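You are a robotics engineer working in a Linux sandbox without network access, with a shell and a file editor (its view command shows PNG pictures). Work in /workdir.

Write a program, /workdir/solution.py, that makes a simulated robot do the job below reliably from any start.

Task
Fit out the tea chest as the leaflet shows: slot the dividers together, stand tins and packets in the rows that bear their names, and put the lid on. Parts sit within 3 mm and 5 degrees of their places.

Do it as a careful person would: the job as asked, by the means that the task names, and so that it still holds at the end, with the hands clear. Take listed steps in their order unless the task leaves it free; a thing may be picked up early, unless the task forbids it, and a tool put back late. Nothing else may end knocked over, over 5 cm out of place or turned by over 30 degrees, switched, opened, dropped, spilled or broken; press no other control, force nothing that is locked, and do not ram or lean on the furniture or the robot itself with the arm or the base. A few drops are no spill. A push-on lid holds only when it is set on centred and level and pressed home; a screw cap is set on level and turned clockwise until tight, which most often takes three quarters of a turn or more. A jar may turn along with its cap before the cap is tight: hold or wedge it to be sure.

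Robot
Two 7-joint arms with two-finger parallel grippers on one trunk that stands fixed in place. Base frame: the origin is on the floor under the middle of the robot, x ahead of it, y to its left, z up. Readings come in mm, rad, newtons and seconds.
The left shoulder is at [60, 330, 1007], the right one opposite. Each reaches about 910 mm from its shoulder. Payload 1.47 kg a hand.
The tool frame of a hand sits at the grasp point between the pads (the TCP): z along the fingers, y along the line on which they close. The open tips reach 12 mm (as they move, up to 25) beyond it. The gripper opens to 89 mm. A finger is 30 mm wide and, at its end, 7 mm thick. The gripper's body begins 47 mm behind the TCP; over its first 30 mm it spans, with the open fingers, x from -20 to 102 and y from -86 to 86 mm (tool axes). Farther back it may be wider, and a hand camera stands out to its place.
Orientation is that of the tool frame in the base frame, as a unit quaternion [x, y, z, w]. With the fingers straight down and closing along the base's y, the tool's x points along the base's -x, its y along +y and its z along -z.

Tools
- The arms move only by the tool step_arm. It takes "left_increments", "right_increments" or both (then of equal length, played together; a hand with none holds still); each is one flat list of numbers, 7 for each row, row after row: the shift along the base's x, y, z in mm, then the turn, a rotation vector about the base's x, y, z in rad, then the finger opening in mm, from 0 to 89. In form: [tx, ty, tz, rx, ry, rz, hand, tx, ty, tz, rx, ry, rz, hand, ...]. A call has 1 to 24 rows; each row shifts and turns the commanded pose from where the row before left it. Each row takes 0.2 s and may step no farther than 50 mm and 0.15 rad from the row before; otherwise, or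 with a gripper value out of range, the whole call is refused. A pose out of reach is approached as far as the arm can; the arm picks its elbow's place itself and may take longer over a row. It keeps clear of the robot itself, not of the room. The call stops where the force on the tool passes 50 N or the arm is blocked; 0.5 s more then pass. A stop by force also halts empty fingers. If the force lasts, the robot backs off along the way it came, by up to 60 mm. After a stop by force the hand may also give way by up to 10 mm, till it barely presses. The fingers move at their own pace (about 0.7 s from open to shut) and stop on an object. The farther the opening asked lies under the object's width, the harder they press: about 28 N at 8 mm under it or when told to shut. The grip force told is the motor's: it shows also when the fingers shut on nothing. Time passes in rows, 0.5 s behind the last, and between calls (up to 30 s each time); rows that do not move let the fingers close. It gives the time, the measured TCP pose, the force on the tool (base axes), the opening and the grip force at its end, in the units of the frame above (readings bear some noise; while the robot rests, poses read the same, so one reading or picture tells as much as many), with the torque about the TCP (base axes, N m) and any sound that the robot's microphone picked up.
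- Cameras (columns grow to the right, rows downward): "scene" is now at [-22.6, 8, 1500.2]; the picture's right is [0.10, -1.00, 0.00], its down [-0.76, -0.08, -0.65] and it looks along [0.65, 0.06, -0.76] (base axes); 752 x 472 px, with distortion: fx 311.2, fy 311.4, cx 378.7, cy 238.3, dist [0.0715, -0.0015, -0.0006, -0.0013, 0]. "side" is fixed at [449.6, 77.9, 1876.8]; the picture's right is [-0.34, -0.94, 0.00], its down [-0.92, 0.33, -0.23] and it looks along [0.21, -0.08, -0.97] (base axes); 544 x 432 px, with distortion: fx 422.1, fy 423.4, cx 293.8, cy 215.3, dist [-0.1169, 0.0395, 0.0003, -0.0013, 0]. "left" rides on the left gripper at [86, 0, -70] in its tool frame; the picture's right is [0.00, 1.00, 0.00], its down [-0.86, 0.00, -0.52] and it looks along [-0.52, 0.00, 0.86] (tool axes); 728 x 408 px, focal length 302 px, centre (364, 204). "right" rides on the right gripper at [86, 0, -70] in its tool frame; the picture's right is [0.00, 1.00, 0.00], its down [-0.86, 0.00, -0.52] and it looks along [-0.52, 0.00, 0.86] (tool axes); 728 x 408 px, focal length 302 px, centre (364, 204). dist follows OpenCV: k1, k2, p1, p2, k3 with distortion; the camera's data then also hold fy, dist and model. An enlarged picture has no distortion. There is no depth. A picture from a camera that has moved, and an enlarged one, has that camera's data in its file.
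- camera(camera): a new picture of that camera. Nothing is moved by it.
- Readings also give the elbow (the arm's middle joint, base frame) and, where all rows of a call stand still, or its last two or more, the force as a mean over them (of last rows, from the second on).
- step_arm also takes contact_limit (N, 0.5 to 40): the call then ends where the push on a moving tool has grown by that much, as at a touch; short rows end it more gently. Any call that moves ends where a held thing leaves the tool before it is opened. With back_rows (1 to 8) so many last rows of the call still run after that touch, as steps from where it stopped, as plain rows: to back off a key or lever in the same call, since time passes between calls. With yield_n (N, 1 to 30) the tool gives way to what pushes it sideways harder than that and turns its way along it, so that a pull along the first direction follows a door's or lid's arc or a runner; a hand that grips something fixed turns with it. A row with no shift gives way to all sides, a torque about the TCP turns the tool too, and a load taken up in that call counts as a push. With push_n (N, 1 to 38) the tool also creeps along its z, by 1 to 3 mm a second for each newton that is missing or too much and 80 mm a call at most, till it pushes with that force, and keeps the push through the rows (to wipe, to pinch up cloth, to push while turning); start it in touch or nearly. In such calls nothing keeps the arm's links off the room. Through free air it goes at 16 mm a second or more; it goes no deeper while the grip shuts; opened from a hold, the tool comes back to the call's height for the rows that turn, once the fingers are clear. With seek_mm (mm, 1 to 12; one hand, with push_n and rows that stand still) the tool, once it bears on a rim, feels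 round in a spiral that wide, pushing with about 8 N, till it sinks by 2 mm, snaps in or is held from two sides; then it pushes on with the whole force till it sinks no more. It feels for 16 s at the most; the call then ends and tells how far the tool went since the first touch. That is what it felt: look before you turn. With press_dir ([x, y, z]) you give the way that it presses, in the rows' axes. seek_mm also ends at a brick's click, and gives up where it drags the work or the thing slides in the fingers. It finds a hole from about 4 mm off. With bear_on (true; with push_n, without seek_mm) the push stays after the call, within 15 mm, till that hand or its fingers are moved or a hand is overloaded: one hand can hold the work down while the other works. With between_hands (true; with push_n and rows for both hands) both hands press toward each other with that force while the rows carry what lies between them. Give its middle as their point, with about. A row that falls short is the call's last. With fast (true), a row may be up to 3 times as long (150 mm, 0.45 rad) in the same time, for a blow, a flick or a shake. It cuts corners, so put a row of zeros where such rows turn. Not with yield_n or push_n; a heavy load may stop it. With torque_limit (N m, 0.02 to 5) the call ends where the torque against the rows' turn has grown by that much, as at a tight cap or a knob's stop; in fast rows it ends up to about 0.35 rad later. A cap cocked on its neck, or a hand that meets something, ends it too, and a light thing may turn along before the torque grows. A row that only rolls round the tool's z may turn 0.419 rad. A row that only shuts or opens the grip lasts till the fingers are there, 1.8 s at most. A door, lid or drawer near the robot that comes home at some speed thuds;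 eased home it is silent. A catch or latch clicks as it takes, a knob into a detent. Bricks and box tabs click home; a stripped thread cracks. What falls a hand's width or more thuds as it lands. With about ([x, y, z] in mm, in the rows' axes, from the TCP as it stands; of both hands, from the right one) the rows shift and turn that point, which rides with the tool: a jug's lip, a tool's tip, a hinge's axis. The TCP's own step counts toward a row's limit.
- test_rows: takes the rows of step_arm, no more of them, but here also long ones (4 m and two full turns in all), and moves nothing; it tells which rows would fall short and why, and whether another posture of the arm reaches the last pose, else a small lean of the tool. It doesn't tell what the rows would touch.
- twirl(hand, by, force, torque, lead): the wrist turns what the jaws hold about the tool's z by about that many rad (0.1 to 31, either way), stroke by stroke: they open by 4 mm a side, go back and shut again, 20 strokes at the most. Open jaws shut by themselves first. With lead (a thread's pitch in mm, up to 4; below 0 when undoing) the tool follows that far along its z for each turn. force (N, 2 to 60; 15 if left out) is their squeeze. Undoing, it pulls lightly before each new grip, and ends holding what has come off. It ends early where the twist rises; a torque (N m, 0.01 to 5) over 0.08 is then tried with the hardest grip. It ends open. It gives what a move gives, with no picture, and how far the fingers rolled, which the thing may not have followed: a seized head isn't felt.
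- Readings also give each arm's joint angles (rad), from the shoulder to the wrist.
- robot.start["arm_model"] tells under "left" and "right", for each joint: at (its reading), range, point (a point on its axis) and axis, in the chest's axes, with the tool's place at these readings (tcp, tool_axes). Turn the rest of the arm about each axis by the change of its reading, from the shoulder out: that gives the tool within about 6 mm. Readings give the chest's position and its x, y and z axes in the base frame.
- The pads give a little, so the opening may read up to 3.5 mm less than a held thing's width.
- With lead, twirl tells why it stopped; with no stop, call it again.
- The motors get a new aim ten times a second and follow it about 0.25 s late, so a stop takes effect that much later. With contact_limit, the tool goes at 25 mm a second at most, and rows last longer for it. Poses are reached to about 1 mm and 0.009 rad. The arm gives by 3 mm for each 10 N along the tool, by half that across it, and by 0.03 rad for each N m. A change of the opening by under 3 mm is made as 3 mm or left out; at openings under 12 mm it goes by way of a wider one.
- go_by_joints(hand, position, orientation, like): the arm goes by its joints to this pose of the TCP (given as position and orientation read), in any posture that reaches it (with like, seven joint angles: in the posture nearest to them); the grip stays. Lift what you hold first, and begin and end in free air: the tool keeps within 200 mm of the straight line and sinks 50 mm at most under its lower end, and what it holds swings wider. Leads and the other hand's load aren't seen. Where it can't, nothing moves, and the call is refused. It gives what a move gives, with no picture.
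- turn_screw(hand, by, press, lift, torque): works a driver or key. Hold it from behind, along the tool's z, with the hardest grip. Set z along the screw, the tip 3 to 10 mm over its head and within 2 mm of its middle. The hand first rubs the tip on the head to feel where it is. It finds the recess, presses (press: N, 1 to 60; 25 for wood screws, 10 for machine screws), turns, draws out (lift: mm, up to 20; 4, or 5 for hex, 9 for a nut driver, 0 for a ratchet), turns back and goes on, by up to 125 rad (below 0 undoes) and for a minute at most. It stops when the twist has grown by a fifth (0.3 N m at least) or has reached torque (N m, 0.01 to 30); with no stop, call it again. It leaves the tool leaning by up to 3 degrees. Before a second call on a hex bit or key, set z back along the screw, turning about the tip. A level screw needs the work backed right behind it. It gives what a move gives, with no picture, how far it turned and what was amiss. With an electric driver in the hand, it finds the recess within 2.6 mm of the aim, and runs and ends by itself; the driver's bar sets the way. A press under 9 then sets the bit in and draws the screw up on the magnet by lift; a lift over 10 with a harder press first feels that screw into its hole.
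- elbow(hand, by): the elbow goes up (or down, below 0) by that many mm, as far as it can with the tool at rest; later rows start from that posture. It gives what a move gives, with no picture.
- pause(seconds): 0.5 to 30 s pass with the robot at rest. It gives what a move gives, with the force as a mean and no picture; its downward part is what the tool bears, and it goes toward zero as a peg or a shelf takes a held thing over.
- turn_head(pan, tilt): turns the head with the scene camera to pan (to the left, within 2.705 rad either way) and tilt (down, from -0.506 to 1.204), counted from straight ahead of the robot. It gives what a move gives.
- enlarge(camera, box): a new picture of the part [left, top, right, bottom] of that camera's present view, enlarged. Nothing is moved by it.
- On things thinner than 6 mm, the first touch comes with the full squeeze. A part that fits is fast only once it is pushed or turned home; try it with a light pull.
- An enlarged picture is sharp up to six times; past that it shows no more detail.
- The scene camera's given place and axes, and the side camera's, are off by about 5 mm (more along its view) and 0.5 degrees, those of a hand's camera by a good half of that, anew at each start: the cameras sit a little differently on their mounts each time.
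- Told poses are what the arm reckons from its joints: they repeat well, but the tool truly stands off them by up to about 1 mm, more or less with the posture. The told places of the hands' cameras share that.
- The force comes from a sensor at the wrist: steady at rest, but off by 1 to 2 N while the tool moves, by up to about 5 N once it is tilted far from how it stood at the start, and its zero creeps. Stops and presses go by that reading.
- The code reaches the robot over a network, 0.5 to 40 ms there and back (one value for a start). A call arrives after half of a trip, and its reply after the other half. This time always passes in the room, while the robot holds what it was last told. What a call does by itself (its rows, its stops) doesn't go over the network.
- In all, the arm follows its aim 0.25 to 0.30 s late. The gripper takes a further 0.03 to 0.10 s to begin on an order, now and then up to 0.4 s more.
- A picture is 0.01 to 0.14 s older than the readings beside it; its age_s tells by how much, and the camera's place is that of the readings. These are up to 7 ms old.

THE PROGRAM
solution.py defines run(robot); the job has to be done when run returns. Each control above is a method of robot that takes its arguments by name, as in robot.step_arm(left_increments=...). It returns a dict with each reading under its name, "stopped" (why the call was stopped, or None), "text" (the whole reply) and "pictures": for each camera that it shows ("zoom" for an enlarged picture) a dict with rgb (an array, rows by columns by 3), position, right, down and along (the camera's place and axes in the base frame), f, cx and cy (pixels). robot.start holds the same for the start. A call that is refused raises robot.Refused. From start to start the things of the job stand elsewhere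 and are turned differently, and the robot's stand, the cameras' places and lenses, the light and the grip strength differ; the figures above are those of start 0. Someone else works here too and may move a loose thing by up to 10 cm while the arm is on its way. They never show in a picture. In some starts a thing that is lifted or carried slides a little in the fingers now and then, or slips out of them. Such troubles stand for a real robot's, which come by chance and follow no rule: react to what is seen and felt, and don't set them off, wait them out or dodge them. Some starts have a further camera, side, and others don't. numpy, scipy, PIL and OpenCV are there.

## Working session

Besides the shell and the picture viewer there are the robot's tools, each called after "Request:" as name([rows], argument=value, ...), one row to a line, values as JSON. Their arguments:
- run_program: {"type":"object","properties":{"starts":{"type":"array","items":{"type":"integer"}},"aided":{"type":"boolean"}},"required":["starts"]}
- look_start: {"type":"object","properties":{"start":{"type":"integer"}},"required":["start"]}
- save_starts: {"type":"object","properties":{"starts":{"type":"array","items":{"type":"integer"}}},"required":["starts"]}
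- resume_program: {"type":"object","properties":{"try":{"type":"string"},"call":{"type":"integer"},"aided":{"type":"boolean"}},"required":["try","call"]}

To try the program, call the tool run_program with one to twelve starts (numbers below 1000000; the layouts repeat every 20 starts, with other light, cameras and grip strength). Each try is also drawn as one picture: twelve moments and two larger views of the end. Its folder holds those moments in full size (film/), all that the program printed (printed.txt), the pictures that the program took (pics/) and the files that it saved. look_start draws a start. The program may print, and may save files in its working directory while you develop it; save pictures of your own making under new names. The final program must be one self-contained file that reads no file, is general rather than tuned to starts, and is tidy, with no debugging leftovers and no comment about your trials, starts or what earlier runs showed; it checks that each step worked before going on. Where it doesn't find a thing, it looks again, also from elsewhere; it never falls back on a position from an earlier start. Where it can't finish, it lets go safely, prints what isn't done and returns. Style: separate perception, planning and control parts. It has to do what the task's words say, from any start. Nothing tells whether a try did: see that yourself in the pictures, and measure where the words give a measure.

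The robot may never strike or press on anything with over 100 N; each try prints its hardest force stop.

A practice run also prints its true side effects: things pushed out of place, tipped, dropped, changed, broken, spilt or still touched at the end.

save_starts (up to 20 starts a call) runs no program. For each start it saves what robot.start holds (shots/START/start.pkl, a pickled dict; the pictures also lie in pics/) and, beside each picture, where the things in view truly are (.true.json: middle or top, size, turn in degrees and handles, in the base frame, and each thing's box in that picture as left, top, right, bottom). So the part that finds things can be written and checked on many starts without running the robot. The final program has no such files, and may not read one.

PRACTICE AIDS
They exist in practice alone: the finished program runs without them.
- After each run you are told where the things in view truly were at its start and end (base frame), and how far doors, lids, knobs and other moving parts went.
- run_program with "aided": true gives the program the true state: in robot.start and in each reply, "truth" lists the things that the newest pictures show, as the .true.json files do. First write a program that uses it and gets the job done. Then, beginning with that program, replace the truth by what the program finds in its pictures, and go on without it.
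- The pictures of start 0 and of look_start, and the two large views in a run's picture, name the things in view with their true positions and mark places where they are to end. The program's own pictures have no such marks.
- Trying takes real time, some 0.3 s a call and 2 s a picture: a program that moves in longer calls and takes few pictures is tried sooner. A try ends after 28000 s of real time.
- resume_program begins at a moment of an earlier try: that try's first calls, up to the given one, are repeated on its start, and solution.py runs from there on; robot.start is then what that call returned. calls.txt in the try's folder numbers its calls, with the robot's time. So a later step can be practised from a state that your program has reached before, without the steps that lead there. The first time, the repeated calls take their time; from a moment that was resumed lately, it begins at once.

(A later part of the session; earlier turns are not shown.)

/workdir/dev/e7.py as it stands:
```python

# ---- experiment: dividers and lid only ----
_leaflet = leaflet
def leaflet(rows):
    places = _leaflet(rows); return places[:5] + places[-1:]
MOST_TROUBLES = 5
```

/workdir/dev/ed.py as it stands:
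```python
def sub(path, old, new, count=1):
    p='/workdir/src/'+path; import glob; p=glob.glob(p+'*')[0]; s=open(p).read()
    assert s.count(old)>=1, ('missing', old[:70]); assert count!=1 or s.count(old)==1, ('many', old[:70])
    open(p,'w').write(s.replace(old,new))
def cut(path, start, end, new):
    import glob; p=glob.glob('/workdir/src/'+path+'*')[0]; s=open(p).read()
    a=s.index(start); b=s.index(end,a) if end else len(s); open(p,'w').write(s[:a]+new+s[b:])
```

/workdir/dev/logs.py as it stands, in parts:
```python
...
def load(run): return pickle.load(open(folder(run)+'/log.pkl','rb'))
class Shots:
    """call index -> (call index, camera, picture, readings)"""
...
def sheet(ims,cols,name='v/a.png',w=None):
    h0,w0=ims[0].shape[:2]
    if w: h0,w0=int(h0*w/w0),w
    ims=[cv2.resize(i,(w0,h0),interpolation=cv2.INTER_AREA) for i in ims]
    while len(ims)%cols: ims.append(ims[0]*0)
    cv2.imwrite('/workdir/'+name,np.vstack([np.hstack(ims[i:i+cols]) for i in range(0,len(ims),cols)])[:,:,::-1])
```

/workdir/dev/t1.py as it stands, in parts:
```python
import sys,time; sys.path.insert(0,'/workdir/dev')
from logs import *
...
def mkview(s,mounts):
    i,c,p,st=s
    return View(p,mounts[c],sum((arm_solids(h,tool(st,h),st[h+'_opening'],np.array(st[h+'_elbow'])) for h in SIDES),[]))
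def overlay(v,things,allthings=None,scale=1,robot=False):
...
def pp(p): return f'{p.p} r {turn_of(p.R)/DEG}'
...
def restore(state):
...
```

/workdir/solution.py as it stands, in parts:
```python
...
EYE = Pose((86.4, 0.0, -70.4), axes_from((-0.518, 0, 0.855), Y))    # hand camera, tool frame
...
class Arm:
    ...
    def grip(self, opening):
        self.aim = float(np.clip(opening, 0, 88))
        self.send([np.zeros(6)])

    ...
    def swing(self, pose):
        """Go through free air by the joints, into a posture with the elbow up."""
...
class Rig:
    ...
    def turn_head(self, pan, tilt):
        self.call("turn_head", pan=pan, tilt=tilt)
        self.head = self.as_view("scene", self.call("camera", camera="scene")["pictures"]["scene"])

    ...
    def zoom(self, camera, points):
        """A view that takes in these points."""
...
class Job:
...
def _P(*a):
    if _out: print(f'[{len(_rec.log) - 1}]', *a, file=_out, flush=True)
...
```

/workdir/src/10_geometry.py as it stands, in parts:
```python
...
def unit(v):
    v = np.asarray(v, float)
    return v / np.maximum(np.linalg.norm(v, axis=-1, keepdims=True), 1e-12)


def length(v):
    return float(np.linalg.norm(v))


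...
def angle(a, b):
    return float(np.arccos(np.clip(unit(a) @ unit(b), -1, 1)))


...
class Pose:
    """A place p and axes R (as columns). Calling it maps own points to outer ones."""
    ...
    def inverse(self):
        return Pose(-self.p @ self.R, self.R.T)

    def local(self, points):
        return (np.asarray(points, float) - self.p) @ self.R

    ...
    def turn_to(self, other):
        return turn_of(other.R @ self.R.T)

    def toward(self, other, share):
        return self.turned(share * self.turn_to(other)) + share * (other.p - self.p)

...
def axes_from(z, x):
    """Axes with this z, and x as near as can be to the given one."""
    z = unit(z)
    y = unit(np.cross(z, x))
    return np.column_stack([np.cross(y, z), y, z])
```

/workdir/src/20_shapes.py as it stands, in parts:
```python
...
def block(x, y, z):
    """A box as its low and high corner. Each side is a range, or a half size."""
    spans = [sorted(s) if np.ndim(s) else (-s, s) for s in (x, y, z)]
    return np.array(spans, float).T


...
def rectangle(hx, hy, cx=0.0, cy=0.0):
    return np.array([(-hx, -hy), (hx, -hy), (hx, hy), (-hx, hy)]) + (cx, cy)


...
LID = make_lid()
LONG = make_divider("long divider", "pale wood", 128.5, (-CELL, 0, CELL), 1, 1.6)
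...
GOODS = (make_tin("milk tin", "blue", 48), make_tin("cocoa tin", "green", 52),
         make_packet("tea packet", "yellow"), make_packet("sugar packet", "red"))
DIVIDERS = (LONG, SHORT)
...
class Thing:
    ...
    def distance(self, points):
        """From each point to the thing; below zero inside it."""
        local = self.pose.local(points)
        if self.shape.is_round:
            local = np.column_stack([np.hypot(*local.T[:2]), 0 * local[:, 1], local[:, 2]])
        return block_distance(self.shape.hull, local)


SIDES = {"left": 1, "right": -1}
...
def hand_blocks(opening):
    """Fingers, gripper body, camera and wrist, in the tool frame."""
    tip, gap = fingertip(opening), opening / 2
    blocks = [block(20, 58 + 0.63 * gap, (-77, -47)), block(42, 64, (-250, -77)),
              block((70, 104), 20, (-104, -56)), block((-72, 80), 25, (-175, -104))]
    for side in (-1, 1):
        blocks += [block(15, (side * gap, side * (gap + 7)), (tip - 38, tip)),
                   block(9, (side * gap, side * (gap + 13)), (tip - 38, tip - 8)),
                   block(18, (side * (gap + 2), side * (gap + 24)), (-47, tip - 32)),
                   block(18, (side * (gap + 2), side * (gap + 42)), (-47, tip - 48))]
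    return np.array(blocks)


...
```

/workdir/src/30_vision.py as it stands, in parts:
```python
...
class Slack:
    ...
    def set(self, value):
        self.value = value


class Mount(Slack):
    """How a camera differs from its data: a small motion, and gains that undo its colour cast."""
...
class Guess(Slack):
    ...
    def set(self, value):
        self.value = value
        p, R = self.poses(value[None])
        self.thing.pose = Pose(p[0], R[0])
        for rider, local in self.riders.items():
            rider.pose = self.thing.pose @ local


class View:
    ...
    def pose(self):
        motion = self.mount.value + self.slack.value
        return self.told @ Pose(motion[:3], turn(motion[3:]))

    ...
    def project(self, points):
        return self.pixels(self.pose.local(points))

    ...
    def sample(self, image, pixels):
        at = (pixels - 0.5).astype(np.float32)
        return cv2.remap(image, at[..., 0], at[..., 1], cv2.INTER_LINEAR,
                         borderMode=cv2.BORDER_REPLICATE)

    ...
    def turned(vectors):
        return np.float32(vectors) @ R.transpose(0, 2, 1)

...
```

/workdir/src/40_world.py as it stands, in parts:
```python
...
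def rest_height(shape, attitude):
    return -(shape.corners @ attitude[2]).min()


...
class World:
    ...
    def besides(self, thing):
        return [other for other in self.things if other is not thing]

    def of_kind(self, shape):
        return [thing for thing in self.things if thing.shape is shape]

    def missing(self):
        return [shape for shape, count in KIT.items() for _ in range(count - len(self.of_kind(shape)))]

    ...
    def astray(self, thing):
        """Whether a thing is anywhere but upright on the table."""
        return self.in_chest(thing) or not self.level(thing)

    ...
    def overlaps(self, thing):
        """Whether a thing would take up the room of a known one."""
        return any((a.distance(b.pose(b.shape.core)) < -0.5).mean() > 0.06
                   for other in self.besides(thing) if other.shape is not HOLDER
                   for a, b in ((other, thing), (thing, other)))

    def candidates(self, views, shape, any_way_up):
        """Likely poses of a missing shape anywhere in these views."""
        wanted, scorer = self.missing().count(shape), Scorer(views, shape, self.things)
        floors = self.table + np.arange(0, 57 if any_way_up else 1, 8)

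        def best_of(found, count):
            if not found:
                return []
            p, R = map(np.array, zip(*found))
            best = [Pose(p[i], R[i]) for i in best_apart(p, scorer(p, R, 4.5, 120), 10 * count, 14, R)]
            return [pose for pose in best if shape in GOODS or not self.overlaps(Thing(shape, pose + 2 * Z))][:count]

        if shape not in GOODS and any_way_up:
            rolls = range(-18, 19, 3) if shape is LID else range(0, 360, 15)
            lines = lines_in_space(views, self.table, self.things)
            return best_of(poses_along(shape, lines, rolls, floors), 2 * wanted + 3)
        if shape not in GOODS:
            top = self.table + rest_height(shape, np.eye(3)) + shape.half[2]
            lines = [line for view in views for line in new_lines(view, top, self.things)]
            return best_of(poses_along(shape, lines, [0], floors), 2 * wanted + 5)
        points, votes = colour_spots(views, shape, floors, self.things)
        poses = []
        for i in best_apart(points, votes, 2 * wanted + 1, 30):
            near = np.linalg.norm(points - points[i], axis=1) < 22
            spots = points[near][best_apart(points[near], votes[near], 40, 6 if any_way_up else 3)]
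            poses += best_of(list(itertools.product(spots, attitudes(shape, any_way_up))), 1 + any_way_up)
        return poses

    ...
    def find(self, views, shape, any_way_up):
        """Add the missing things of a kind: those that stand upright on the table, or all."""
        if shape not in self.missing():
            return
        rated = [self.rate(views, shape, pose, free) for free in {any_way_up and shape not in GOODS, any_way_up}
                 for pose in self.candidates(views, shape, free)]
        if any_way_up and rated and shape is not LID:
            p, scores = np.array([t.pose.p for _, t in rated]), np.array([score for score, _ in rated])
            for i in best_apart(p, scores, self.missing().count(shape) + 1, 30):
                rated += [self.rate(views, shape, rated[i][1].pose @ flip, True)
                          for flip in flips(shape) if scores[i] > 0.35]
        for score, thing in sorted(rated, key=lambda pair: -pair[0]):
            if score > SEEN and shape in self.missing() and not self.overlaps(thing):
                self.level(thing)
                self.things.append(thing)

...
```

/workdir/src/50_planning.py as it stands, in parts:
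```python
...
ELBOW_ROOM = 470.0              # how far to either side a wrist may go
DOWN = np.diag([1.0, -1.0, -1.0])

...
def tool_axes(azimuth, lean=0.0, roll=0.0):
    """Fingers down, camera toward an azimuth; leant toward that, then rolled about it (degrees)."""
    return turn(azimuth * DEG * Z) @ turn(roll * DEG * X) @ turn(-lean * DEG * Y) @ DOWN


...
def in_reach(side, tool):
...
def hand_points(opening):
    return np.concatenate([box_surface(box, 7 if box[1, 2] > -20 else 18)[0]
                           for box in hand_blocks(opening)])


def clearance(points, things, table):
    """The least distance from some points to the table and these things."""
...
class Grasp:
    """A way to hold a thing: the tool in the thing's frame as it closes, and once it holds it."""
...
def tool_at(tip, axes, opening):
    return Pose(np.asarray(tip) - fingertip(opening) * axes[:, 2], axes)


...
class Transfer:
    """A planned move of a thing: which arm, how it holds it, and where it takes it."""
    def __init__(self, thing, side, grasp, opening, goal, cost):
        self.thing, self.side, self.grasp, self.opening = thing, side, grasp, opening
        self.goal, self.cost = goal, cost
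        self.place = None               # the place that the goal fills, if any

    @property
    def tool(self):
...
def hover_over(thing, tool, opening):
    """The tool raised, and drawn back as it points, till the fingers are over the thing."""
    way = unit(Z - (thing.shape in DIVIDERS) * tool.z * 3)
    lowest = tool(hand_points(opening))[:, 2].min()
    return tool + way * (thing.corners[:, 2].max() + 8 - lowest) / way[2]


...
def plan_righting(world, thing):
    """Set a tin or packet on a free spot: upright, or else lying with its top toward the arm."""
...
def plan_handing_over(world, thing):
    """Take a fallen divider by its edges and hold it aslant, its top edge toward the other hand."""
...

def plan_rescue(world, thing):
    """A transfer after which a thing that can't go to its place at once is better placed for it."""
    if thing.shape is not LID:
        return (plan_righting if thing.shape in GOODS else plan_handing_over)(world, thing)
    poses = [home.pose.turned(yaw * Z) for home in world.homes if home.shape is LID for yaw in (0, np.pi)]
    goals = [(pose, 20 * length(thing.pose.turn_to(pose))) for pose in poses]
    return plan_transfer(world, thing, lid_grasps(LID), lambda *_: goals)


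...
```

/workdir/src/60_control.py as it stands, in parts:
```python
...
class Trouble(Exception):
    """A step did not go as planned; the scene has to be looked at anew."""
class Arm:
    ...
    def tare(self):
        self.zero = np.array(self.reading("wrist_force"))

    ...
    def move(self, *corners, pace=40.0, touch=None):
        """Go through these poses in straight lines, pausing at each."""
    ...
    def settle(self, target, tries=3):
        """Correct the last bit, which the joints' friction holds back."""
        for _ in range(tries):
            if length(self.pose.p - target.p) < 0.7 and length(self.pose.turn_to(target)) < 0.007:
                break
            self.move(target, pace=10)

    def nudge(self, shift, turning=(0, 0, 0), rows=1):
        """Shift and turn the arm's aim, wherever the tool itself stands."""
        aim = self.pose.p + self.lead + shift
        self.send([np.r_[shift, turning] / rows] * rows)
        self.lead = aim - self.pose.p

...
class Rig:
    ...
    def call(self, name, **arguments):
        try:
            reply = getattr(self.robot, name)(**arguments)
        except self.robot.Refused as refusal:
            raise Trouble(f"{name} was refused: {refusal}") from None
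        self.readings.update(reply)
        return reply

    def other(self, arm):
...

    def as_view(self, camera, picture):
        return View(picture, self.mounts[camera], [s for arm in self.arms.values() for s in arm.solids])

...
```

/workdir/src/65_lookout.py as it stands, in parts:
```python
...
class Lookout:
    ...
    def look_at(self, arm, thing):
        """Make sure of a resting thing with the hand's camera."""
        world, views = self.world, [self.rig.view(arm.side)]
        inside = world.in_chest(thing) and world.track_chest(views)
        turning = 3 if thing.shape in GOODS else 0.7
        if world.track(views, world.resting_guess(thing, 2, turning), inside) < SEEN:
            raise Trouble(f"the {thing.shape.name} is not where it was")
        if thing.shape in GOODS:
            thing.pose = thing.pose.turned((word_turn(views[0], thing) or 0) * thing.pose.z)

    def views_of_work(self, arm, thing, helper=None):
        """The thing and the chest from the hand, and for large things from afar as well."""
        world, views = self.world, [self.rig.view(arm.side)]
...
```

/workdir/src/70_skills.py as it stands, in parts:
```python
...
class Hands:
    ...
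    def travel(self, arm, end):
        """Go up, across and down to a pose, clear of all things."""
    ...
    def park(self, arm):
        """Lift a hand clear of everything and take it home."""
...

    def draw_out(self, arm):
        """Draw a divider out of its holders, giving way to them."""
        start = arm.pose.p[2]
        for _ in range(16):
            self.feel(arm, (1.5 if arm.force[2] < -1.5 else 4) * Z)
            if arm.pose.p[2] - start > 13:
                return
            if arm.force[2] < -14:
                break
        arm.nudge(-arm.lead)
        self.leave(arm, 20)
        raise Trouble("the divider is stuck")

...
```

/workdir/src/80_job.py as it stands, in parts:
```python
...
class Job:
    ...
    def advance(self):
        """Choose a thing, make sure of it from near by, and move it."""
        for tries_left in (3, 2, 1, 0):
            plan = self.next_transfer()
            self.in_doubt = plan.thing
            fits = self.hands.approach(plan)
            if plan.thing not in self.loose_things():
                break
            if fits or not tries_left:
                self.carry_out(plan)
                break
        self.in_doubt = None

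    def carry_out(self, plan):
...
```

```bash
cd /workdir; cat > /tmp/e.py <<'E'
import sys; sys.path.insert(0,'/workdir/dev')
from ed import *
sub('40','''    def candidates(self''','''    def rests(self, thing):
        """Whether a thing touches the table or a known thing, rather than hanging in the air."""
        points = thing.pose(thing.shape.points)
        gaps = [other.distance(points).min() for other in self.besides(thing)]
        return min(points[:, 2].min() - self.table, *gaps) < 3.5

    def candidates(self''')
sub('40','''and shape in self.missing() and not self.overlaps(thing):''','''and shape in self.missing() and self.rests(thing) and not self.overlaps(thing):''')
sub('50','''        self.place = None               # the place that the goal fills, if any
''','''        self.place = None               # the place that the goal fills, if any
        self.clamp = None               # where both hands carry it: their poses in the thing's frame
''')
sub('50','''def plan_rescue(world, thing):''','''def clamping_pose(world, thing, side):
    """Where a shut hand stands just off its own end of a fallen divider, in that one's frame; or None."""
    out = thing.pose.x * np.copysign(1, thing.pose.x[1] * SIDES[side])
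    frame = Pose(thing.pose.p + (thing.shape.half[0] + 19) * out, axes_from(np.cross(out, np.cross(Z, out)), out))
    for depth, roll in itertools.product((7, 4, 1, -1), sorted(range(-40, 41, 2), key=abs)):
        axes = tool_axes(0, 0, roll)
        tool = frame @ tool_at(depth * axes[:, 2], axes, 0)
        poses = [tool.toward(hover_over(thing, tool, 0), share) for share in (0, 0.5, 1)]
        if in_reach(side, tool) and in_reach(side, tool + HAUL * Z) and all(
                clearance(pose(hand_points(0)), world.besides(thing), world.table) > 0.6 for pose in poses):
            return thing.pose.inverse() @ tool
    return None


def plan_hauling(world, thing):
    """Carry a divider between both hands on to the lid, where one hand can take it by its edges."""
    clamp = {side: clamping_pose(world, thing, side) for side in SIDES}
    lids = [lid for lid in world.of_kind(LID) if not world.astray(lid)]
    if not lids or not all(clamp.values()):
        return None
    along = np.copysign(1, thing.pose.x[1]) * Y
    level = thing.pose.turned(unit(np.cross(thing.pose.x, along)) * angle(thing.pose.x, along)).R
    flat = axes_from(np.copysign(1, level[0, 2]) * X, along)
    spots = [lids[0].pose((x, y, LID.half[2])) for x in range(-80, 81, 20) for y in range(-110, 111, 20)]
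    for R, spot in itertools.product((flat, level), sorted(spots, key=length)):
        goal = Pose(spot + (rest_height(thing.shape, R) + 1) * Z, R)
        tools = {side: goal @ tool for side, tool in clamp.items()}
        points = np.concatenate([goal(thing.shape.points), *(tool(hand_points(0)) for tool in tools.values())])
        if length(goal.p - thing.pose.p) > 50 and all(in_reach(*pair) for pair in tools.items()) and clearance(
                points + 8 * Z, world.besides(thing), world.table) > 0:
            plan = Transfer(thing, "left", Grasp(clamp["left"], 0, (), 0), 0, goal, 0)
            plan.clamp = clamp
            return plan
    return None


def plan_rescue(world, thing):''')
sub('50','''    if thing.shape is not LID:
        return (plan_righting if thing.shape in GOODS else plan_handing_over)(world, thing)
''','''    if thing.shape in GOODS:
        return plan_righting(world, thing)
    if thing.shape in DIVIDERS:
        return plan_handing_over(world, thing) or plan_hauling(world, thing)
''')
sub('50','''DOWN = np.diag''','''HAUL = 100.0                    # the height over the table at which both hands carry a divider
DOWN = np.diag''')
sub('60','''    def as_view(self''','''    def move_both(self, paths):
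        """Take the tools, together, through a list of poses for each arm."""
        rows = {f"{arm.side}_increments": [float(v) for a, b in zip([arm.pose, *path], path)
                                           for v in (*(b.p - a.p), *a.turn_to(b), arm.aim)]
                for arm, path in paths.items()}
        reply = self.call("step_arm", **rows)
        if reply["stopped"] or "out of reach" in reply["text"]:
            raise Trouble("the two arms did not get there")

    def as_view(self''')
sub('70','''    def draw_out(self''','''    def clamp(self, plan):
        """Press a divider end to end between the shut hands."""
        thing, arms = plan.thing, self.rig.arms.values()
        for arm in arms:
            tool, arm.aim = thing.pose @ plan.clamp[arm.side], 0.0
            self.travel(arm, hover_over(thing, tool, 0))
            arm.settle(hover_over(thing, tool, 0), 1)
            if arm.move(tool, pace=5, touch=7) and length(arm.pose.p - tool.p) > 3:
                raise Trouble(f"the fingers met something at the {thing.shape.name}")
            arm.settle(tool, 2)
            arm.tare()
        for _ in range(14):
            if min(arm.force @ arm.pose.x for arm in arms) > 6:
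                return
            for arm in arms:
                arm.nudge(-1.2 * arm.pose.x * (arm.force @ arm.pose.x < 9))
        raise Trouble(f"the hands missed the {thing.shape.name}")

    def haul(self, plan):
        """Carry a divider between both hands, and lay it at its goal."""
        thing, arms = plan.thing, self.rig.arms.values()
        self.clamp(plan)
        holds = {arm: thing.pose.inverse() @ arm.pose for arm in arms}
        raised = [pose + (self.world.table + HAUL - pose.p[2]) * Z for pose in (thing.pose, plan.goal)]
        for end, rows in zip((*raised, plan.goal), (8, 22, 8)):
            way = [thing.pose.toward(end, share) for share in np.arange(1, rows + 1) / rows]
            self.rig.move_both({arm: [pose @ holds[arm] for pose in way] for arm in arms})
            thing.pose = end
            if min(arm.force @ arm.pose.x for arm in arms) < 2:
                raise Trouble(f"the {thing.shape.name} slipped out from between the hands")
        self.rig.move_both({arm: [arm.pose + 12 * arm.pose.x] for arm in arms})
        for arm in arms:
            arm.lead = np.zeros(3)
        for arm in arms:
            self.park(arm)

    def draw_out(self''')
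sub('80','''            if fits or not tries_left:
                self.carry_out(plan)
''','''            if fits or not tries_left:
                (self.hands.haul if plan.clamp else self.carry_out)(plan)
''')
E
python3 /tmp/e.py; ./mk; cat > /tmp/t.py <<'E'
exec(open('/workdir/dev/t1.py').read())
log=load('016_start120'); W,m=restore(log[93][2]['state'])
for t in W.of_kind(LONG):
    t0=time.time(); p=plan_hauling(W,t); print(t.pose.p,time.time()-t0)
    for s in SIDES:
        c=clamping_pose(W,t,s); print(s, c and ((t.pose@c).p,(t.pose@c).z))
    if p:
        print(pp(p.goal)); old=t.pose; t.pose=p.goal; q=plan_handing_over(W,t); print(q and (q.side,q.cost,q.tool.p,q.tool.z)); t.pose=old
E
python3 /tmp/t.py
```

```text
2310 solution.py
[793.97  44.64 733.98] 0.435366153717041
left None
right None
[841.53  40.34 737.74] 0.06146883964538574
left (array([835.37, 187.83, 754.06]), array([ 0.34,  0.  , -0.94]))
right (array([ 832.77, -107.17,  756.15]), array([ 0.44,  0.  , -0.9 ]))
[688.68 242.05 786.77] r [-52.2   52.2  -78.59]
('left', -24.86648619266009, array([684.48, 157.05, 796.76]), array([ 0.39,  0.  , -0.92]))
```

```bash
cd /workdir; cat > /tmp/t.py <<'E'
exec(open('/workdir/dev/t1.py').read())
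log=load('016_start120'); W,m=restore(log[93][2]['state'])
thing=W.of_kind(LONG)[0]
for side in SIDES:
    out = thing.pose.x * np.copysign(1, thing.pose.x[1] * SIDES[side])
    frame = Pose(thing.pose.p + (thing.shape.half[0] + 19) * out, axes_from(np.cross(out, np.cross(Z, out)), out))
    for depth in (1,-1):
      for roll in range(-24,25,2):
        axes = tool_axes(0, 0, roll)
        tool = frame @ tool_at(depth * axes[:, 2], axes, 0)
        if in_reach(side,tool) and abs(roll)<22:
            pts=tool(hand_points(0))
            print(side,depth,roll,in_reach(side,tool+100*Z),[(t.shape.name,round(t.distance(pts).min(),1),tool.local(pts[t.distance(pts).argmin()])) for t in W.besides(thing) if t.distance(pts).min()<3])
E
python3 /tmp/t.py
```

```text
left 1 -20 True [('chest', np.float64(-3.2), array([-18.  , -24.  ,  -7.58])), ('lid', np.float64(-2.9), array([ 18.  , -42.  , -23.58]))]
left 1 -18 True [('chest', np.float64(-3.2), array([-18.  , -24.  ,  -7.58])), ('lid', np.float64(-2.9), array([ 18.  , -42.  , -23.58]))]
left 1 -16 True [('chest', np.float64(-2.9), array([-18.  , -24.  ,  -7.58])), ('lid', np.float64(-2.9), array([ 18.  , -42.  , -23.58]))]
left 1 -14 True [('chest', np.float64(-1.8), array([-18.  , -24.  ,  -7.58])), ('lid', np.float64(-2.9), array([ 18.  , -42.  , -23.58]))]
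left 1 -12 True [('chest', np.float64(-1.2), array([-18.  , -24.  ,  -7.58])), ('lid', np.float64(-2.9), array([ 18.  , -42.  , -23.58]))]
left 1 -10 True [('chest', np.float64(-1.2), array([-18.  , -24.  ,  -7.58])), ('lid', np.float64(-2.9), array([ 18.  , -42.  , -23.58]))]
left 1 -8 True [('chest', np.float64(-0.7), array([-18.  , -24.  ,  -7.58])), ('lid', np.float64(-2.9), array([ 18.  , -42.  , -23.58]))]
left -1 -20 True [('chest', np.float64(-3.2), array([-18.  , -24.  ,  -7.58])), ('lid', np.float64(-2.9), array([ 18.  , -42.  , -23.58]))]
left -1 -18 True [('chest', np.float64(-2.1), array([-18.  , -24.  ,  -7.58])), ('lid', np.float64(-2.9), array([ 18.  , -42.  , -23.58]))]
left -1 -16 True [('chest', np.float64(-1.8), array([ -9.  , -13.  ,  16.42])), ('lid', np.float64(-2.9), array([ 18.  , -42.  , -23.58]))]
left -1 -14 True [('chest', np.float64(-1.6), array([ -9.  , -13.  ,  16.42])), ('lid', np.float64(-2.9), array([ 18.  , -42.  , -23.58]))]
left -1 -12 True [('chest', np.float64(-1.4), array([ -9.  , -13.  ,  16.42])), ('lid', np.float64(-2.9), array([ 18.  , -42.  , -23.58]))]
left -1 -10 True [('chest', np.float64(-1.2), array([ -9.  , -13.  ,  16.42])), ('lid', np.float64(-2.9), array([ 18.  , -24.  , -14.15]))]
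left -1 -8 True [('chest', np.float64(-0.9), array([ -9.  , -13.  ,  16.42])), ('lid', np.float64(-2.9), array([ 18.  , -24.  , -14.15]))]
right 1 14 True [('chest', np.float64(-2.2), array([-18.  ,  18.5 ,  -7.58]))]
right 1 16 True [('chest', np.float64(-2.9), array([-12.  ,  18.5 ,  -7.58]))]
right 1 18 True [('chest', np.float64(-2.2), array([-12.  ,  24.  ,  -7.58]))]
right 1 20 True [('chest', np.float64(-2.2), array([-12.  ,  24.  ,  -7.58]))]
right -1 14 True [('chest', np.float64(-1.9), array([-12.  ,  24.  ,  -7.58]))]
right -1 16 True [('chest', np.float64(-2.2), array([-12.  ,  24.  ,  -7.58]))]
right -1 18 True [('chest', np.float64(-2.2), array([-12.  ,  24.  ,  -7.58]))]
right -1 20 True [('chest', np.float64(-2.2), array([-12.  ,  24.  ,  -7.58]))]
```

```bash
cd /workdir; cat > /tmp/e.py <<'E'
import sys; sys.path.insert(0,'/workdir/dev')
from ed import *
cut('50','''    frame = Pose(thing.pose.p + (thing.shape.half[0] + 19)''','''        if in_reach(side, tool) and in_reach(side, tool + HAUL''','''    frame = Pose(thing.pose.p + (thing.shape.half[0] + 18) * out, axes_from(np.cross(out, np.cross(Z, out)), out))
    across = frame.local(thing.pose.p + thing.pose.z) - frame.local(thing.pose.p)
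    options = itertools.product((7, 4, 1, -1), (0, -4, 4, -8, 8), (0, 6, 12), range(-40, 41, 3))
    for depth, aside, lean, roll in sorted(options, key=lambda o: abs(o[3]) / 3 + o[2] + abs(o[1]) - 2 * o[0]):
        axes = tool_axes(0, lean, roll)
        tool = frame @ tool_at(aside * across + depth * axes[:, 2], axes, 0)
        poses = [tool.toward(hover_over(thing, tool, 0), share) for share in (0, 0.5, 1)]
''')
E
python3 /tmp/e.py; ./mk; cat > /tmp/t.py <<'E'
exec(open('/workdir/dev/t1.py').read())
log=load('016_start120'); W,m=restore(log[93][2]['state'])
for t in W.of_kind(LONG):
    t0=time.time(); p=plan_hauling(W,t); print(t.pose.p,time.time()-t0)
    for s in SIDES:
        c=clamping_pose(W,t,s); print(s, c and ((t.pose@c).p,(t.pose@c).z))
    if p:
        print(pp(p.goal)); old=t.pose; t.pose=p.goal; q=plan_handing_over(W,t); print(q and (q.side,q.cost,q.tool.p,q.tool.z)); t.pose=old
E
python3 /tmp/t.py; python3 - <<'E'
exec(open('/workdir/dev/t1.py').read())
S=Shots('016_start119'); print([(i,c,round(st['left_opening'])) for i,(c,p,st,f) in S.at.items() if c=='right' and st['left_opening']<10][:8])
E
```

```text
2312 solution.py
[793.97  44.64 733.98] 4.288631439208984
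left None
right None
[841.53  40.34 737.74] 0.1304476261138916
left (array([834.68, 186.83, 757.  ]), array([ 0.33,  0.  , -0.95]))
right (array([ 837.77, -106.16,  755.01]), array([ 0.44,  0.  , -0.9 ]))
[688.68 242.05 786.77] r [-52.2   52.2  -78.59]
('left', -24.86648619266009, array([684.48, 157.05, 796.76]), array([ 0.39,  0.  , -0.92]))
[(18, 'right', 0), (20, 'right', 0), (43, 'right', 6), (130, 'right', 6), (177, 'right', 6), (224, 'right', 6), (270, 'right', 6)]
```

```bash
cd /workdir; ./mk; cat >> solution.py <<'E'
def _work(self):
    rig = self.rig; L, R = rig.arms['left'], rig.arms['right']
    for arm in (L, R): arm.swing(arm.home)
    L.aim = 0.0
    L.move(Pose((560, 60, 900), tool_axes(90, 0)))
    # right camera looks level along +y at the left hand
    for tgt, az in ((None, 90), (None, 0)):
        L.move(Pose((560, 60, 900), tool_axes(az, 0)))
        eye = Pose((560, -260, 915), axes_from(Y, X))
        eye = Pose(eye.p, axes_from((0, 1, -0.12), X))
        tool = eye @ EYE.inverse()
        _P('tool', tool.p, tool.z, tool.x)
        rig.call('go_by_joints', hand='right', position=tool.p.tolist(), orientation=Rotation.from_matrix(tool.R).as_quat().tolist())
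        rig.zoom('right', L.pose(np.array([[0, 0, 30], [0, 0, -70.], [60, 60, 0], [-60, -60, 0]])))
Job.work = _work
E
```

```text
2312 solution.py
```

Request:
run_program(starts=[120], aided=true)

```text
start 120: the program ran to its end; ended at 12 s after 5 calls; force stops 0; side effects: none; picture: runs/017_start120/film.png
truly, at the start (base frame, mm): milk tin middle [769.0, -160.0, 752.0], turned -90.0 degrees; milk tin middle [684.0, -312.0, 752.0], turned -90.0 degrees; milk tin middle [599.0, -160.0, 752.0], turned -90.0 degrees; cocoa tin middle [769.0, -236.0, 754.0], turned -90.0 degrees; cocoa tin middle [684.0, -388.0, 754.0], turned -90.0 degrees; cocoa tin middle [599.0, -236.0, 754.0], turned -90.0 degrees; tea packet middle [769.0, -312.0, 753.0], turned -90.0 degrees; tea packet middle [684.0, -160.0, 753.0], turned -90.0 degrees; tea packet middle [599.0, -312.0, 753.0], turned -90.0 degrees; sugar packet middle [769.0, -388.0, 753.0], turned -90.0 degrees; sugar packet middle [684.0, -236.0, 753.0], turned -90.0 degrees; sugar packet middle [599.0, -388.0, 753.0], turned -90.0 degrees; long divider middle [819.0, 40.0, 742.0], turned -90.0 degrees; long divider middle [859.0, 40.0, 742.0], turned -90.0 degrees; short divider middle [558.0, 345.0, 742.0], turned -90.0 degrees; short divider middle [594.0, 345.0, 742.0], turned -90.0 degrees
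truly, at the end (base frame, mm): milk tin middle [769.0, -160.0, 752.0], turned -90.0 degrees; milk tin middle [684.0, -312.0, 752.0], turned -90.0 degrees; milk tin middle [599.0, -160.0, 752.0], turned -90.0 degrees; cocoa tin middle [769.0, -236.0, 754.0], turned -90.0 degrees; cocoa tin middle [684.0, -388.0, 754.0], turned -90.0 degrees; cocoa tin middle [599.0, -236.0, 754.0], turned -90.0 degrees; tea packet middle [769.0, -312.0, 753.0], turned -90.0 degrees; tea packet middle [684.0, -160.0, 753.0], turned -90.0 degrees; tea packet middle [599.0, -312.0, 753.0], turned -90.0 degrees; sugar packet middle [769.0, -388.0, 753.0], turned -90.0 degrees; sugar packet middle [684.0, -236.0, 753.0], turned -90.0 degrees; sugar packet middle [599.0, -388.0, 753.0], turned -90.0 degrees; long divider middle [819.0, 40.0, 742.0], turned -90.0 degrees; long divider middle [859.0, 40.0, 742.0], turned -90.0 degrees; short divider middle [558.0, 345.0, 742.0], turned -90.0 degrees; short divider middle [594.0, 345.0, 742.0], turned -90.0 degrees
Stopped: go_by_joints was refused: it found no way there; nothing moved.
Not in place: any of the parts.
calls 6 pics 0 cpu 0 sim 11.9
```

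```bash
cd /workdir; ./mk; cat >> solution.py <<'E'
def _work(self):
    rig = self.rig; L, R = rig.arms['left'], rig.arms['right']
    for arm in (L, R): arm.swing(arm.home)
    rig.turn_head(0.0, 0.7)
    L.grip(0.0)
    p = np.array([430, 0, 1120.]); look = unit(p - rig.head.pose.p)
    for x in (look, np.cross(look, Y), -look):
        tool = Pose(p, axes_from(-Y, x))
        try: rig.call('go_by_joints', hand='left', position=tool.p.tolist(), orientation=Rotation.from_matrix(tool.R).as_quat().tolist())
        except Trouble as e: print(e); continue
        rig.zoom('scene', L.pose(np.array([[0, 0, 30], [0, 0, -70.], [60, 60, 0], [-60, -60, 0]])))
Job.work = _work
E
```

```text
2312 solution.py
```

Request:
run_program(starts=[120], aided=true)

```text
start 120: the program ran to its end; ended at 17 s after 11 calls; force stops 0; side effects: none; picture: runs/018_start120/film.png
truly, at the start (base frame, mm): milk tin middle [769.0, -160.0, 752.0], turned -90.0 degrees; milk tin middle [684.0, -312.0, 752.0], turned -90.0 degrees; milk tin middle [599.0, -160.0, 752.0], turned -90.0 degrees; cocoa tin middle [769.0, -236.0, 754.0], turned -90.0 degrees; cocoa tin middle [684.0, -388.0, 754.0], turned -90.0 degrees; cocoa tin middle [599.0, -236.0, 754.0], turned -90.0 degrees; tea packet middle [769.0, -312.0, 753.0], turned -90.0 degrees; tea packet middle [684.0, -160.0, 753.0], turned -90.0 degrees; tea packet middle [599.0, -312.0, 753.0], turned -90.0 degrees; sugar packet middle [769.0, -388.0, 753.0], turned -90.0 degrees; sugar packet middle [684.0, -236.0, 753.0], turned -90.0 degrees; sugar packet middle [599.0, -388.0, 753.0], turned -90.0 degrees; long divider middle [819.0, 40.0, 742.0], turned -90.0 degrees; long divider middle [859.0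, 40.0, 742.0], turned -90.0 degrees; short divider middle [558.0, 345.0, 742.0], turned -90.0 degrees; short divider middle [594.0, 345.0, 742.0], turned -90.0 degrees
truly, at the end (base frame, mm): milk tin middle [769.0, -160.0, 752.0], turned -90.0 degrees; milk tin middle [684.0, -312.0, 752.0], turned -90.0 degrees; milk tin middle [599.0, -160.0, 752.0], turned -90.0 degrees; cocoa tin middle [769.0, -236.0, 754.0], turned -90.0 degrees; cocoa tin middle [684.0, -388.0, 754.0], turned -90.0 degrees; cocoa tin middle [599.0, -236.0, 754.0], turned -90.0 degrees; tea packet middle [769.0, -312.0, 753.0], turned -90.0 degrees; tea packet middle [684.0, -160.0, 753.0], turned -90.0 degrees; tea packet middle [599.0, -312.0, 753.0], turned -90.0 degrees; sugar packet middle [769.0, -388.0, 753.0], turned -90.0 degrees; sugar packet middle [684.0, -236.0, 753.0], turned -90.0 degrees; sugar packet middle [599.0, -388.0, 753.0], turned -90.0 degrees; long divider middle [819.0, 40.0, 742.0], turned -90.0 degrees; long divider middle [859.0, 40.0, 742.0], turned -90.0 degrees; short divider middle [558.0, 345.0, 742.0], turned -90.0 degrees; short divider middle [594.0, 345.0, 742.0], turned -90.0 degrees
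Not in place: any of the parts.
calls 12 pics 4 cpu 1 sim 17.2
```

```bash
cd /workdir; cat > /tmp/t.py <<'E'
exec(open('/workdir/dev/t1.py').read())
S=Shots('018'); m={'scene':Mount(6,.6)}; ims=[]
for i in list(S.at)[1:3]:
    v=mkview(S[i],m); T=tool(S[i][3],'left')
    d=T.local(v.pose.p); k=1 if abs(d[0])>abs(d[1]) else 0
    zs,us=np.meshgrid(np.arange(40,-90,-0.2),np.arange(-65,65,0.2),indexing='ij')
    P=np.zeros(zs.shape+(3,)); P[...,2]=zs; P[...,k]=us
    im=np.uint8(np.clip(v.sample(np.float32(v.rgb),v.project(T(P)))*1.6,0,255)).copy()
    for b in hand_blocks(0): cv2.rectangle(im,(int((b[0,k]+65)*5),int((40-b[0,2])*5)),(int((b[1,k]+65)*5),int((40-b[1,2])*5)),(0,255,0))
    ims.append(im)
sheet(ims,2)
E
python3 /tmp/t.py
```

```text
(no output)
```

View /workdir/v/a.png

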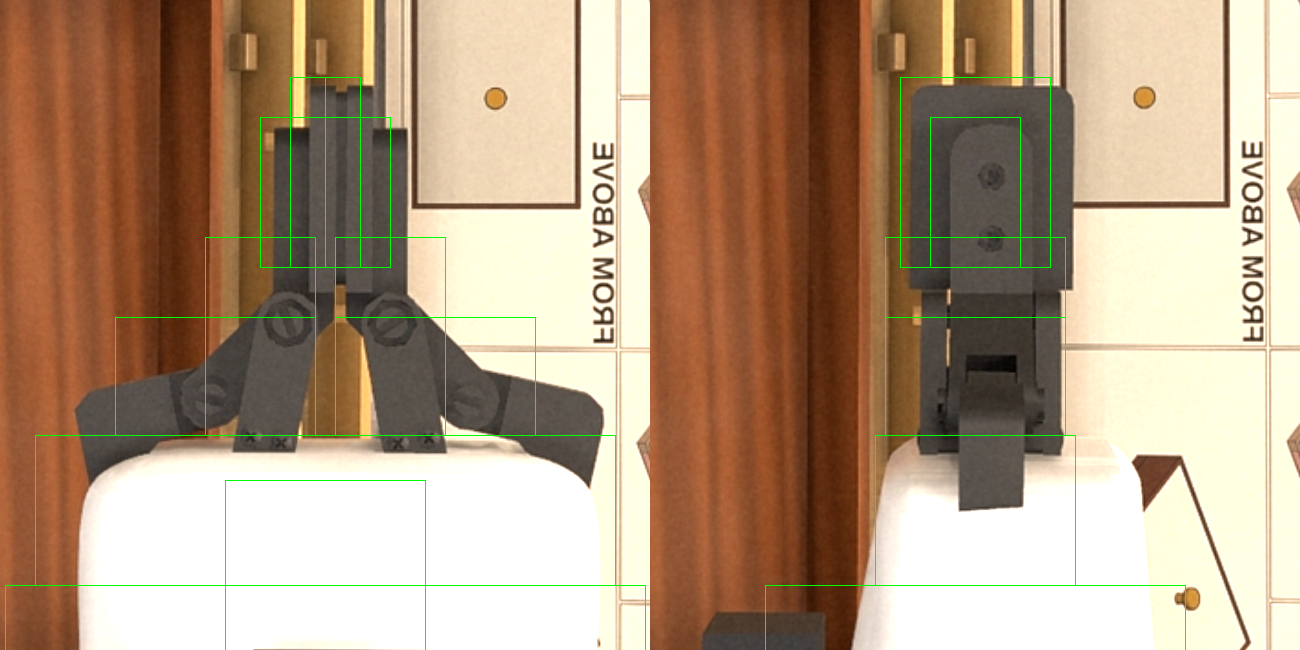

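```bash
cd /workdir; cat > /tmp/e.py <<'E'
import sys; sys.path.insert(0,'/workdir/dev')
from ed import *
cut('20','''        blocks += [block(15, (side * gap''','''    return np.array(blocks)''','''        blocks += [block(half, (side * gap, side * (gap + out)), (back, tip - front)) for half, out, back, front in (
            (15, 7, tip - 41, 0), (9, 13, tip - 41, 8), (16, 19, -47, 39), (12, 31, -47, 45), (12, 55 - gap / 4, -47, 54))]
''')
E
python3 /tmp/e.py; ./mk; cat > /tmp/t.py <<'E'
exec(open('/workdir/dev/t1.py').read())
log=load('016_start120'); W,m=restore(log[93][2]['state'])
for t in W.of_kind(LONG):
    t0=time.time(); p=plan_hauling(W,t); print(t.pose.p,time.time()-t0)
    for s in SIDES:
        c=clamping_pose(W,t,s); print(s, c and ((t.pose@c).p,(t.pose@c).z))
    if p:
        print(pp(p.goal)); old=t.pose; t.pose=p.goal; q=plan_handing_over(W,t); print(q and (q.side,q.cost,q.tool.p,q.tool.z)); t.pose=old
S=Shots('015_start116'); ims=[]
seen=set()
for i,(c,p,st,f) in S.at.items():
    if c!='scene' and i>30 and round(st[c+'_opening']/20) not in seen and p['f']<310:
        seen.add(round(st[c+'_opening']/20)); W,m=restore(S.log[i][2]['state']); ims.append(overlay(mkview(S[i],m),[],robot=True))
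sheet(ims,2,w=600)
E
python3 /tmp/t.py
```

```text
2310 solution.py
[793.97  44.64 733.98] 1.4151933193206787
left (array([792.36, 188.68, 755.76]), array([ 0.22,  0.1 , -0.97]))
right (array([ 791.27, -101.87,  755.45]), array([ 0.29,  0.  , -0.96]))
[688.68 242.05 781.58] r [-69.28 -69.28  69.28]
('left', -27.185673574867224, array([688.68, 132.05, 792.41]), array([ 0.,  0., -1.]))
[841.53  40.34 737.74] 0.11427593231201172
left (array([834.68, 186.83, 757.  ]), array([ 0.33,  0.  , -0.95]))
right (array([ 837.77, -106.16,  755.01]), array([ 0.44,  0.  , -0.9 ]))
[688.68 242.05 786.77] r [-52.2   52.2  -78.59]
('left', -24.86648619266009, array([684.48, 157.05, 796.76]), array([ 0.39,  0.  , -0.92]))
```

View /workdir/v/a.png

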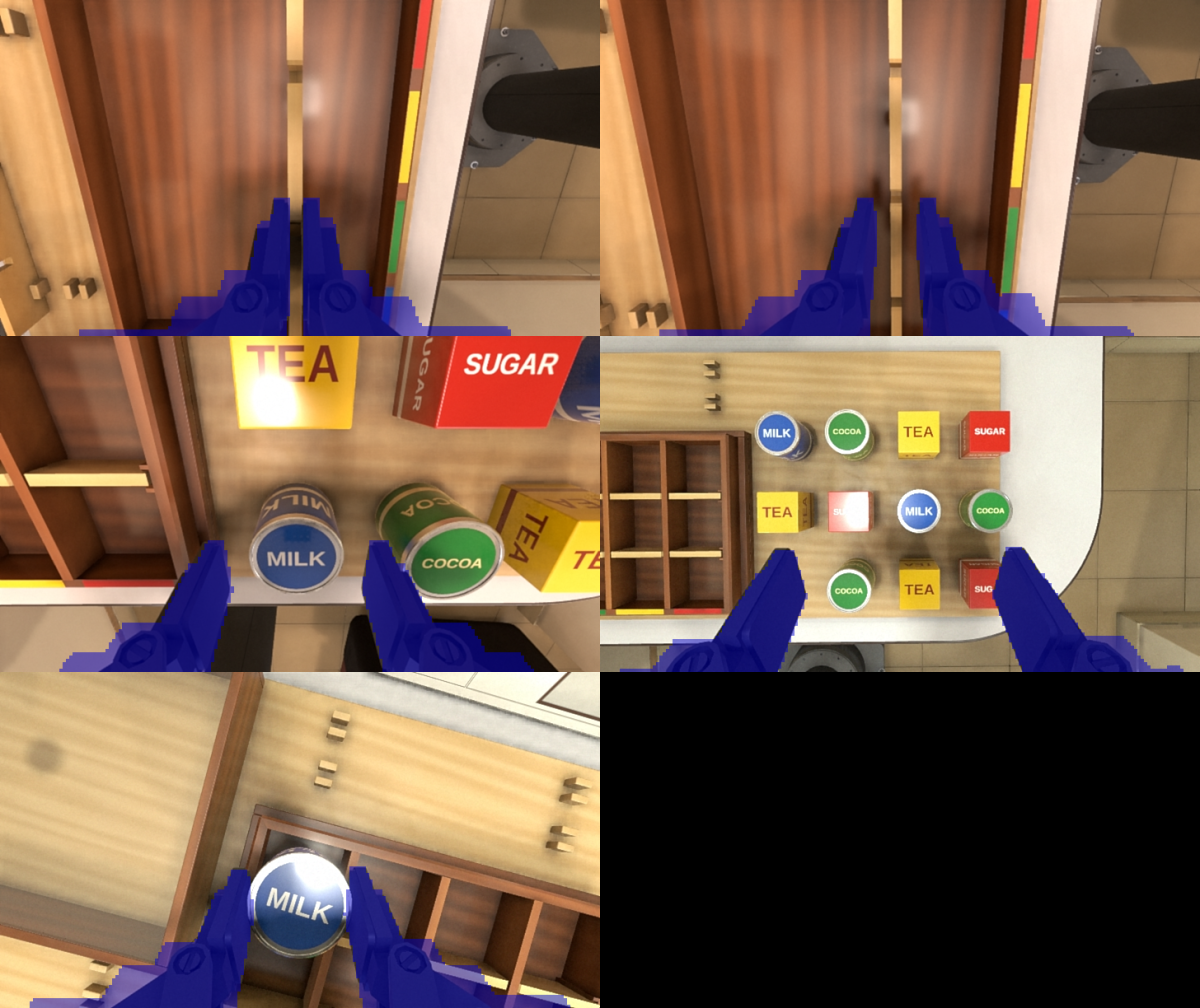

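```bash
cd /workdir; ./rs 016_start120 93; cat dev/e7.py >> solution.py; sed -i 's/places\[:5\] + places\[-1:\]/places[:2]/' solution.py; sed -n '92,96p' runs/016_start120/calls.txt | cut -c1-100
```

```text
2310 solution.py
92 191.6 s enlarge
93 221.6 s enlarge
94 221.7 s enlarge
95 221.7 s enlarge
96 228.7 s enlarge
```

Request:
resume_program(try="016_start120", call=93, aided=true)

```text
start 120: the program ran to its end; ended at 480 s after 82 calls; force stops 0; side effects: none; picture: runs/019_start120/film.png
truly, at the start (base frame, mm): milk tin middle [769.0, -160.0, 752.0], turned -90.0 degrees; milk tin middle [684.0, -312.0, 752.0], turned -90.0 degrees; milk tin middle [599.0, -160.0, 752.0], turned -90.0 degrees; cocoa tin middle [769.0, -236.0, 754.0], turned -90.0 degrees; cocoa tin middle [684.0, -388.0, 754.0], turned -90.0 degrees; cocoa tin middle [599.0, -236.0, 754.0], turned -90.0 degrees; tea packet middle [769.0, -312.0, 753.0], turned -90.0 degrees; tea packet middle [684.0, -160.0, 753.0], turned -90.0 degrees; tea packet middle [599.0, -312.0, 753.0], turned -90.0 degrees; sugar packet middle [769.0, -388.0, 753.0], turned -90.0 degrees; sugar packet middle [684.0, -236.0, 753.0], turned -90.0 degrees; sugar packet middle [599.0, -388.0, 753.0], turned -90.0 degrees; long divider middle [819.0, 40.0, 742.0], turned -90.0 degrees; long divider middle [859.0, 40.0, 742.0], turned -90.0 degrees; short divider middle [558.0, 345.0, 742.0], turned -90.0 degrees; short divider middle [594.0, 345.0, 742.0], turned -90.0 degrees
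truly, at the end (base frame, mm): milk tin middle [769.0, -160.0, 752.0], turned -90.0 degrees; milk tin middle [684.0, -312.0, 752.0], turned -90.0 degrees; milk tin middle [599.0, -160.0, 752.0], turned -90.0 degrees; cocoa tin middle [769.0, -236.0, 754.0], turned -90.0 degrees; cocoa tin middle [684.0, -388.0, 754.0], turned -90.0 degrees; cocoa tin middle [599.0, -236.0, 754.0], turned -90.0 degrees; tea packet middle [769.0, -312.0, 753.0], turned -90.0 degrees; tea packet middle [684.0, -160.0, 753.0], turned -90.0 degrees; tea packet middle [599.0, -312.0, 753.0], turned -90.0 degrees; sugar packet middle [769.0, -388.0, 753.0], turned -90.0 degrees; sugar packet middle [684.0, -236.0, 753.0], turned -90.0 degrees; sugar packet middle [599.0, -388.0, 753.0], turned -90.0 degrees; long divider middle [795.0, 44.0, 734.0], turned -90.0 degrees; long divider middle [842.0, 40.0, 737.0], turned -90.0 degrees; short divider middle [558.0, 345.0, 742.0], turned -90.0 degrees; short divider middle [594.0, 345.0, 742.0], turned -90.0 degrees
Looking again: the long divider is not where it was.
Looking again: the long divider is not where it was.
Looking again: the long divider is not where it was.
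Looking again: the long divider is not where it was.
Looking again: the long divider is not where it was.
Not in place: long divider, long divider.
calls 83 pics 42 cpu 219 sim 480.2
```

```bash
cd /workdir; ./nt 019 0 12 | cut -c1-170; python3 - <<'E'
exec(open('/workdir/dev/t1.py').read())
S=Shots('019'); i=[i for i in S.at if S.at[i][0]=='left'][0]; W,m=restore(S.log[i][2]['state']); v=mkview(S[i],m)
sheet([overlay(v,W.of_kind(LONG),W.things)],1)
E
```

```text
[2] PLAN long divider [841.5 40.3 737.7] yaw -89.9 up [67.2 0.1] Z 0.39 left cost 0 w 0 op 0 toolz [32.6 0. -94.6] -> rescue [688.7 242. 786.8] yaw -90.0 up [67.2 0. ] Z 
[3] l t242 n17 [398.3 -232.6 -220.4] -> [830.6 185.8 784.1] F [0.3 0. 1.4] op 0.0 
[4] track long d n1 0.08 [841.5 40.3 737.7] yaw -89.9 up [67.2 0.1] Z 0.39 d [0. 0. 0.] [0. 0. 0.] | [0.5 -0.3 -0.7] yaw -90.0 tilt 60
[4] TROUBLE the long divider is not where it was
[5] l t245 n5 [-44.2 8.3 124. ] -> [783.9 195.2 901.7] F [-0.1 0.2 0. ] op 0.0 
[6] SURVEY
[9] track chest n3 0.79 [668.7 40.1 728.1] yaw 0.1 up [0. 0.] d [-0.1 -0. 0. ] [-0. 0. -0.] 
[9] track lid n3 0.85 [768.3 352.2 728. ] yaw -179.9 up [-0. -0.] d [-0.2 -0. -0.1] [0. -0. 0.] 
[9] track short n3 0.70 [557.1 345. 742. ] yaw -89.9 up [-0. -0.] d [-0.1 -0. -0. ] [0. -0. -0.] | [0.9 0. -0. ] yaw -90.0 tilt 0
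[9] track short n3 0.71 [629.3 345.2 742. ] yaw -89.8 up [-0. -0.] d [-0.1 -0. -0. ] [0. -0. -0.] | [-35.3 -0.2 -0. ] yaw -90.0 tilt 0
[9] track short n3 0.70 [593.4 345.1 742. ] yaw -89.8 up [-0. 0.] d [-0.1 -0.1 -0.1] [-0. -0. -0.] | [0.6 -0.1 0. ] yaw -90.0 tilt 0
[9] track milk t n3 0.84 [599.3 -160.2 752.1] yaw -0.0 up [-0. 0.] d [0. -0. 0.] [-0. -0. -0.] | [-0.3 0.2 -0.1] yaw -90.0 tilt 0
[9] track milk t n3 0.80 [684.8 -312.2 752.1] yaw -0.0 up [-0. 0.] d [-0. 0. -0.] [-0. -0. -0.] | [-0.8 0.2 -0.1] yaw -90.0 tilt 0
[9] track milk t n3 0.81 [769.7 -160. 752. ] yaw 0.0 up [0. 0.] d [-0. 0. -0.1] [-0. 0. -0.] | [-0.7 0. 0. ] yaw -90.0 tilt 0
[9] track cocoa n3 0.81 [599.5 -236.3 754.1] yaw -0.0 up [-0. 0.] d [0. 0. 0.] [-0. -0. -0.] | [-0.5 0.3 -0.1] yaw -90.0 tilt 0
[9] track cocoa n3 0.78 [684.8 -388.4 754.1] yaw 0.0 up [-0. 0.] d [-0.1 0. -0. ] [-0. -0. -0.] | [-0.8 0.4 -0.1] yaw -90.0 tilt 0
[9] track cocoa n3 0.81 [769.8 -236.1 754. ] yaw -0.0 up [0. 0.] d [-0.1 -0.1 -0. ] [-0. 0. 0.] | [-0.8 0.1 -0. ] yaw -90.0 tilt 0
[9] track tea pa n3 0.85 [599. -312.1 753.1] yaw 0.3 up [-0. 0.] d [-0. 0. 0.] [-0. -0. -0.] | [-0. 0.1 -0.1] yaw -90.0 tilt 0
[9] track tea pa n3 0.84 [683.8 -159.9 753.2] yaw -0.3 up [-0. -0.] d [0. -0. 0.1] [0. -0. 0.] | [0.2 -0.1 -0.2] yaw -90.0 tilt 0
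[9] track tea pa n3 0.84 [769.2 -311.8 753.1] yaw 0.0 up [-0. 0.] d [-0. -0. 0.] [-0. -0. -0.] | [-0.2 -0.2 -0.1] yaw -90.0 tilt 0
[9] track sugar n3 0.84 [599.2 -388.1 753.1] yaw 0.2 up [-0. 0.] d [-0. 0. -0.] [-0. -0. 0.] | [-0.2 0.1 -0.1] yaw -90.0 tilt 0
[9] track sugar n3 0.79 [769.4 -387.9 753.1] yaw -0.3 up [-0. -0.] d [-0.1 0. -0. ] [0. -0. -0.] | [-0.4 -0.1 -0.1] yaw -90.0 tilt 0
[9] track sugar n3 0.80 [684. -235.9 753.1] yaw -0.1 up [-0. -0.] d [-0. 0. 0.] [0. -0. -0.] | [-0. -0.1 -0.1] yaw -90.0 tilt 0
```

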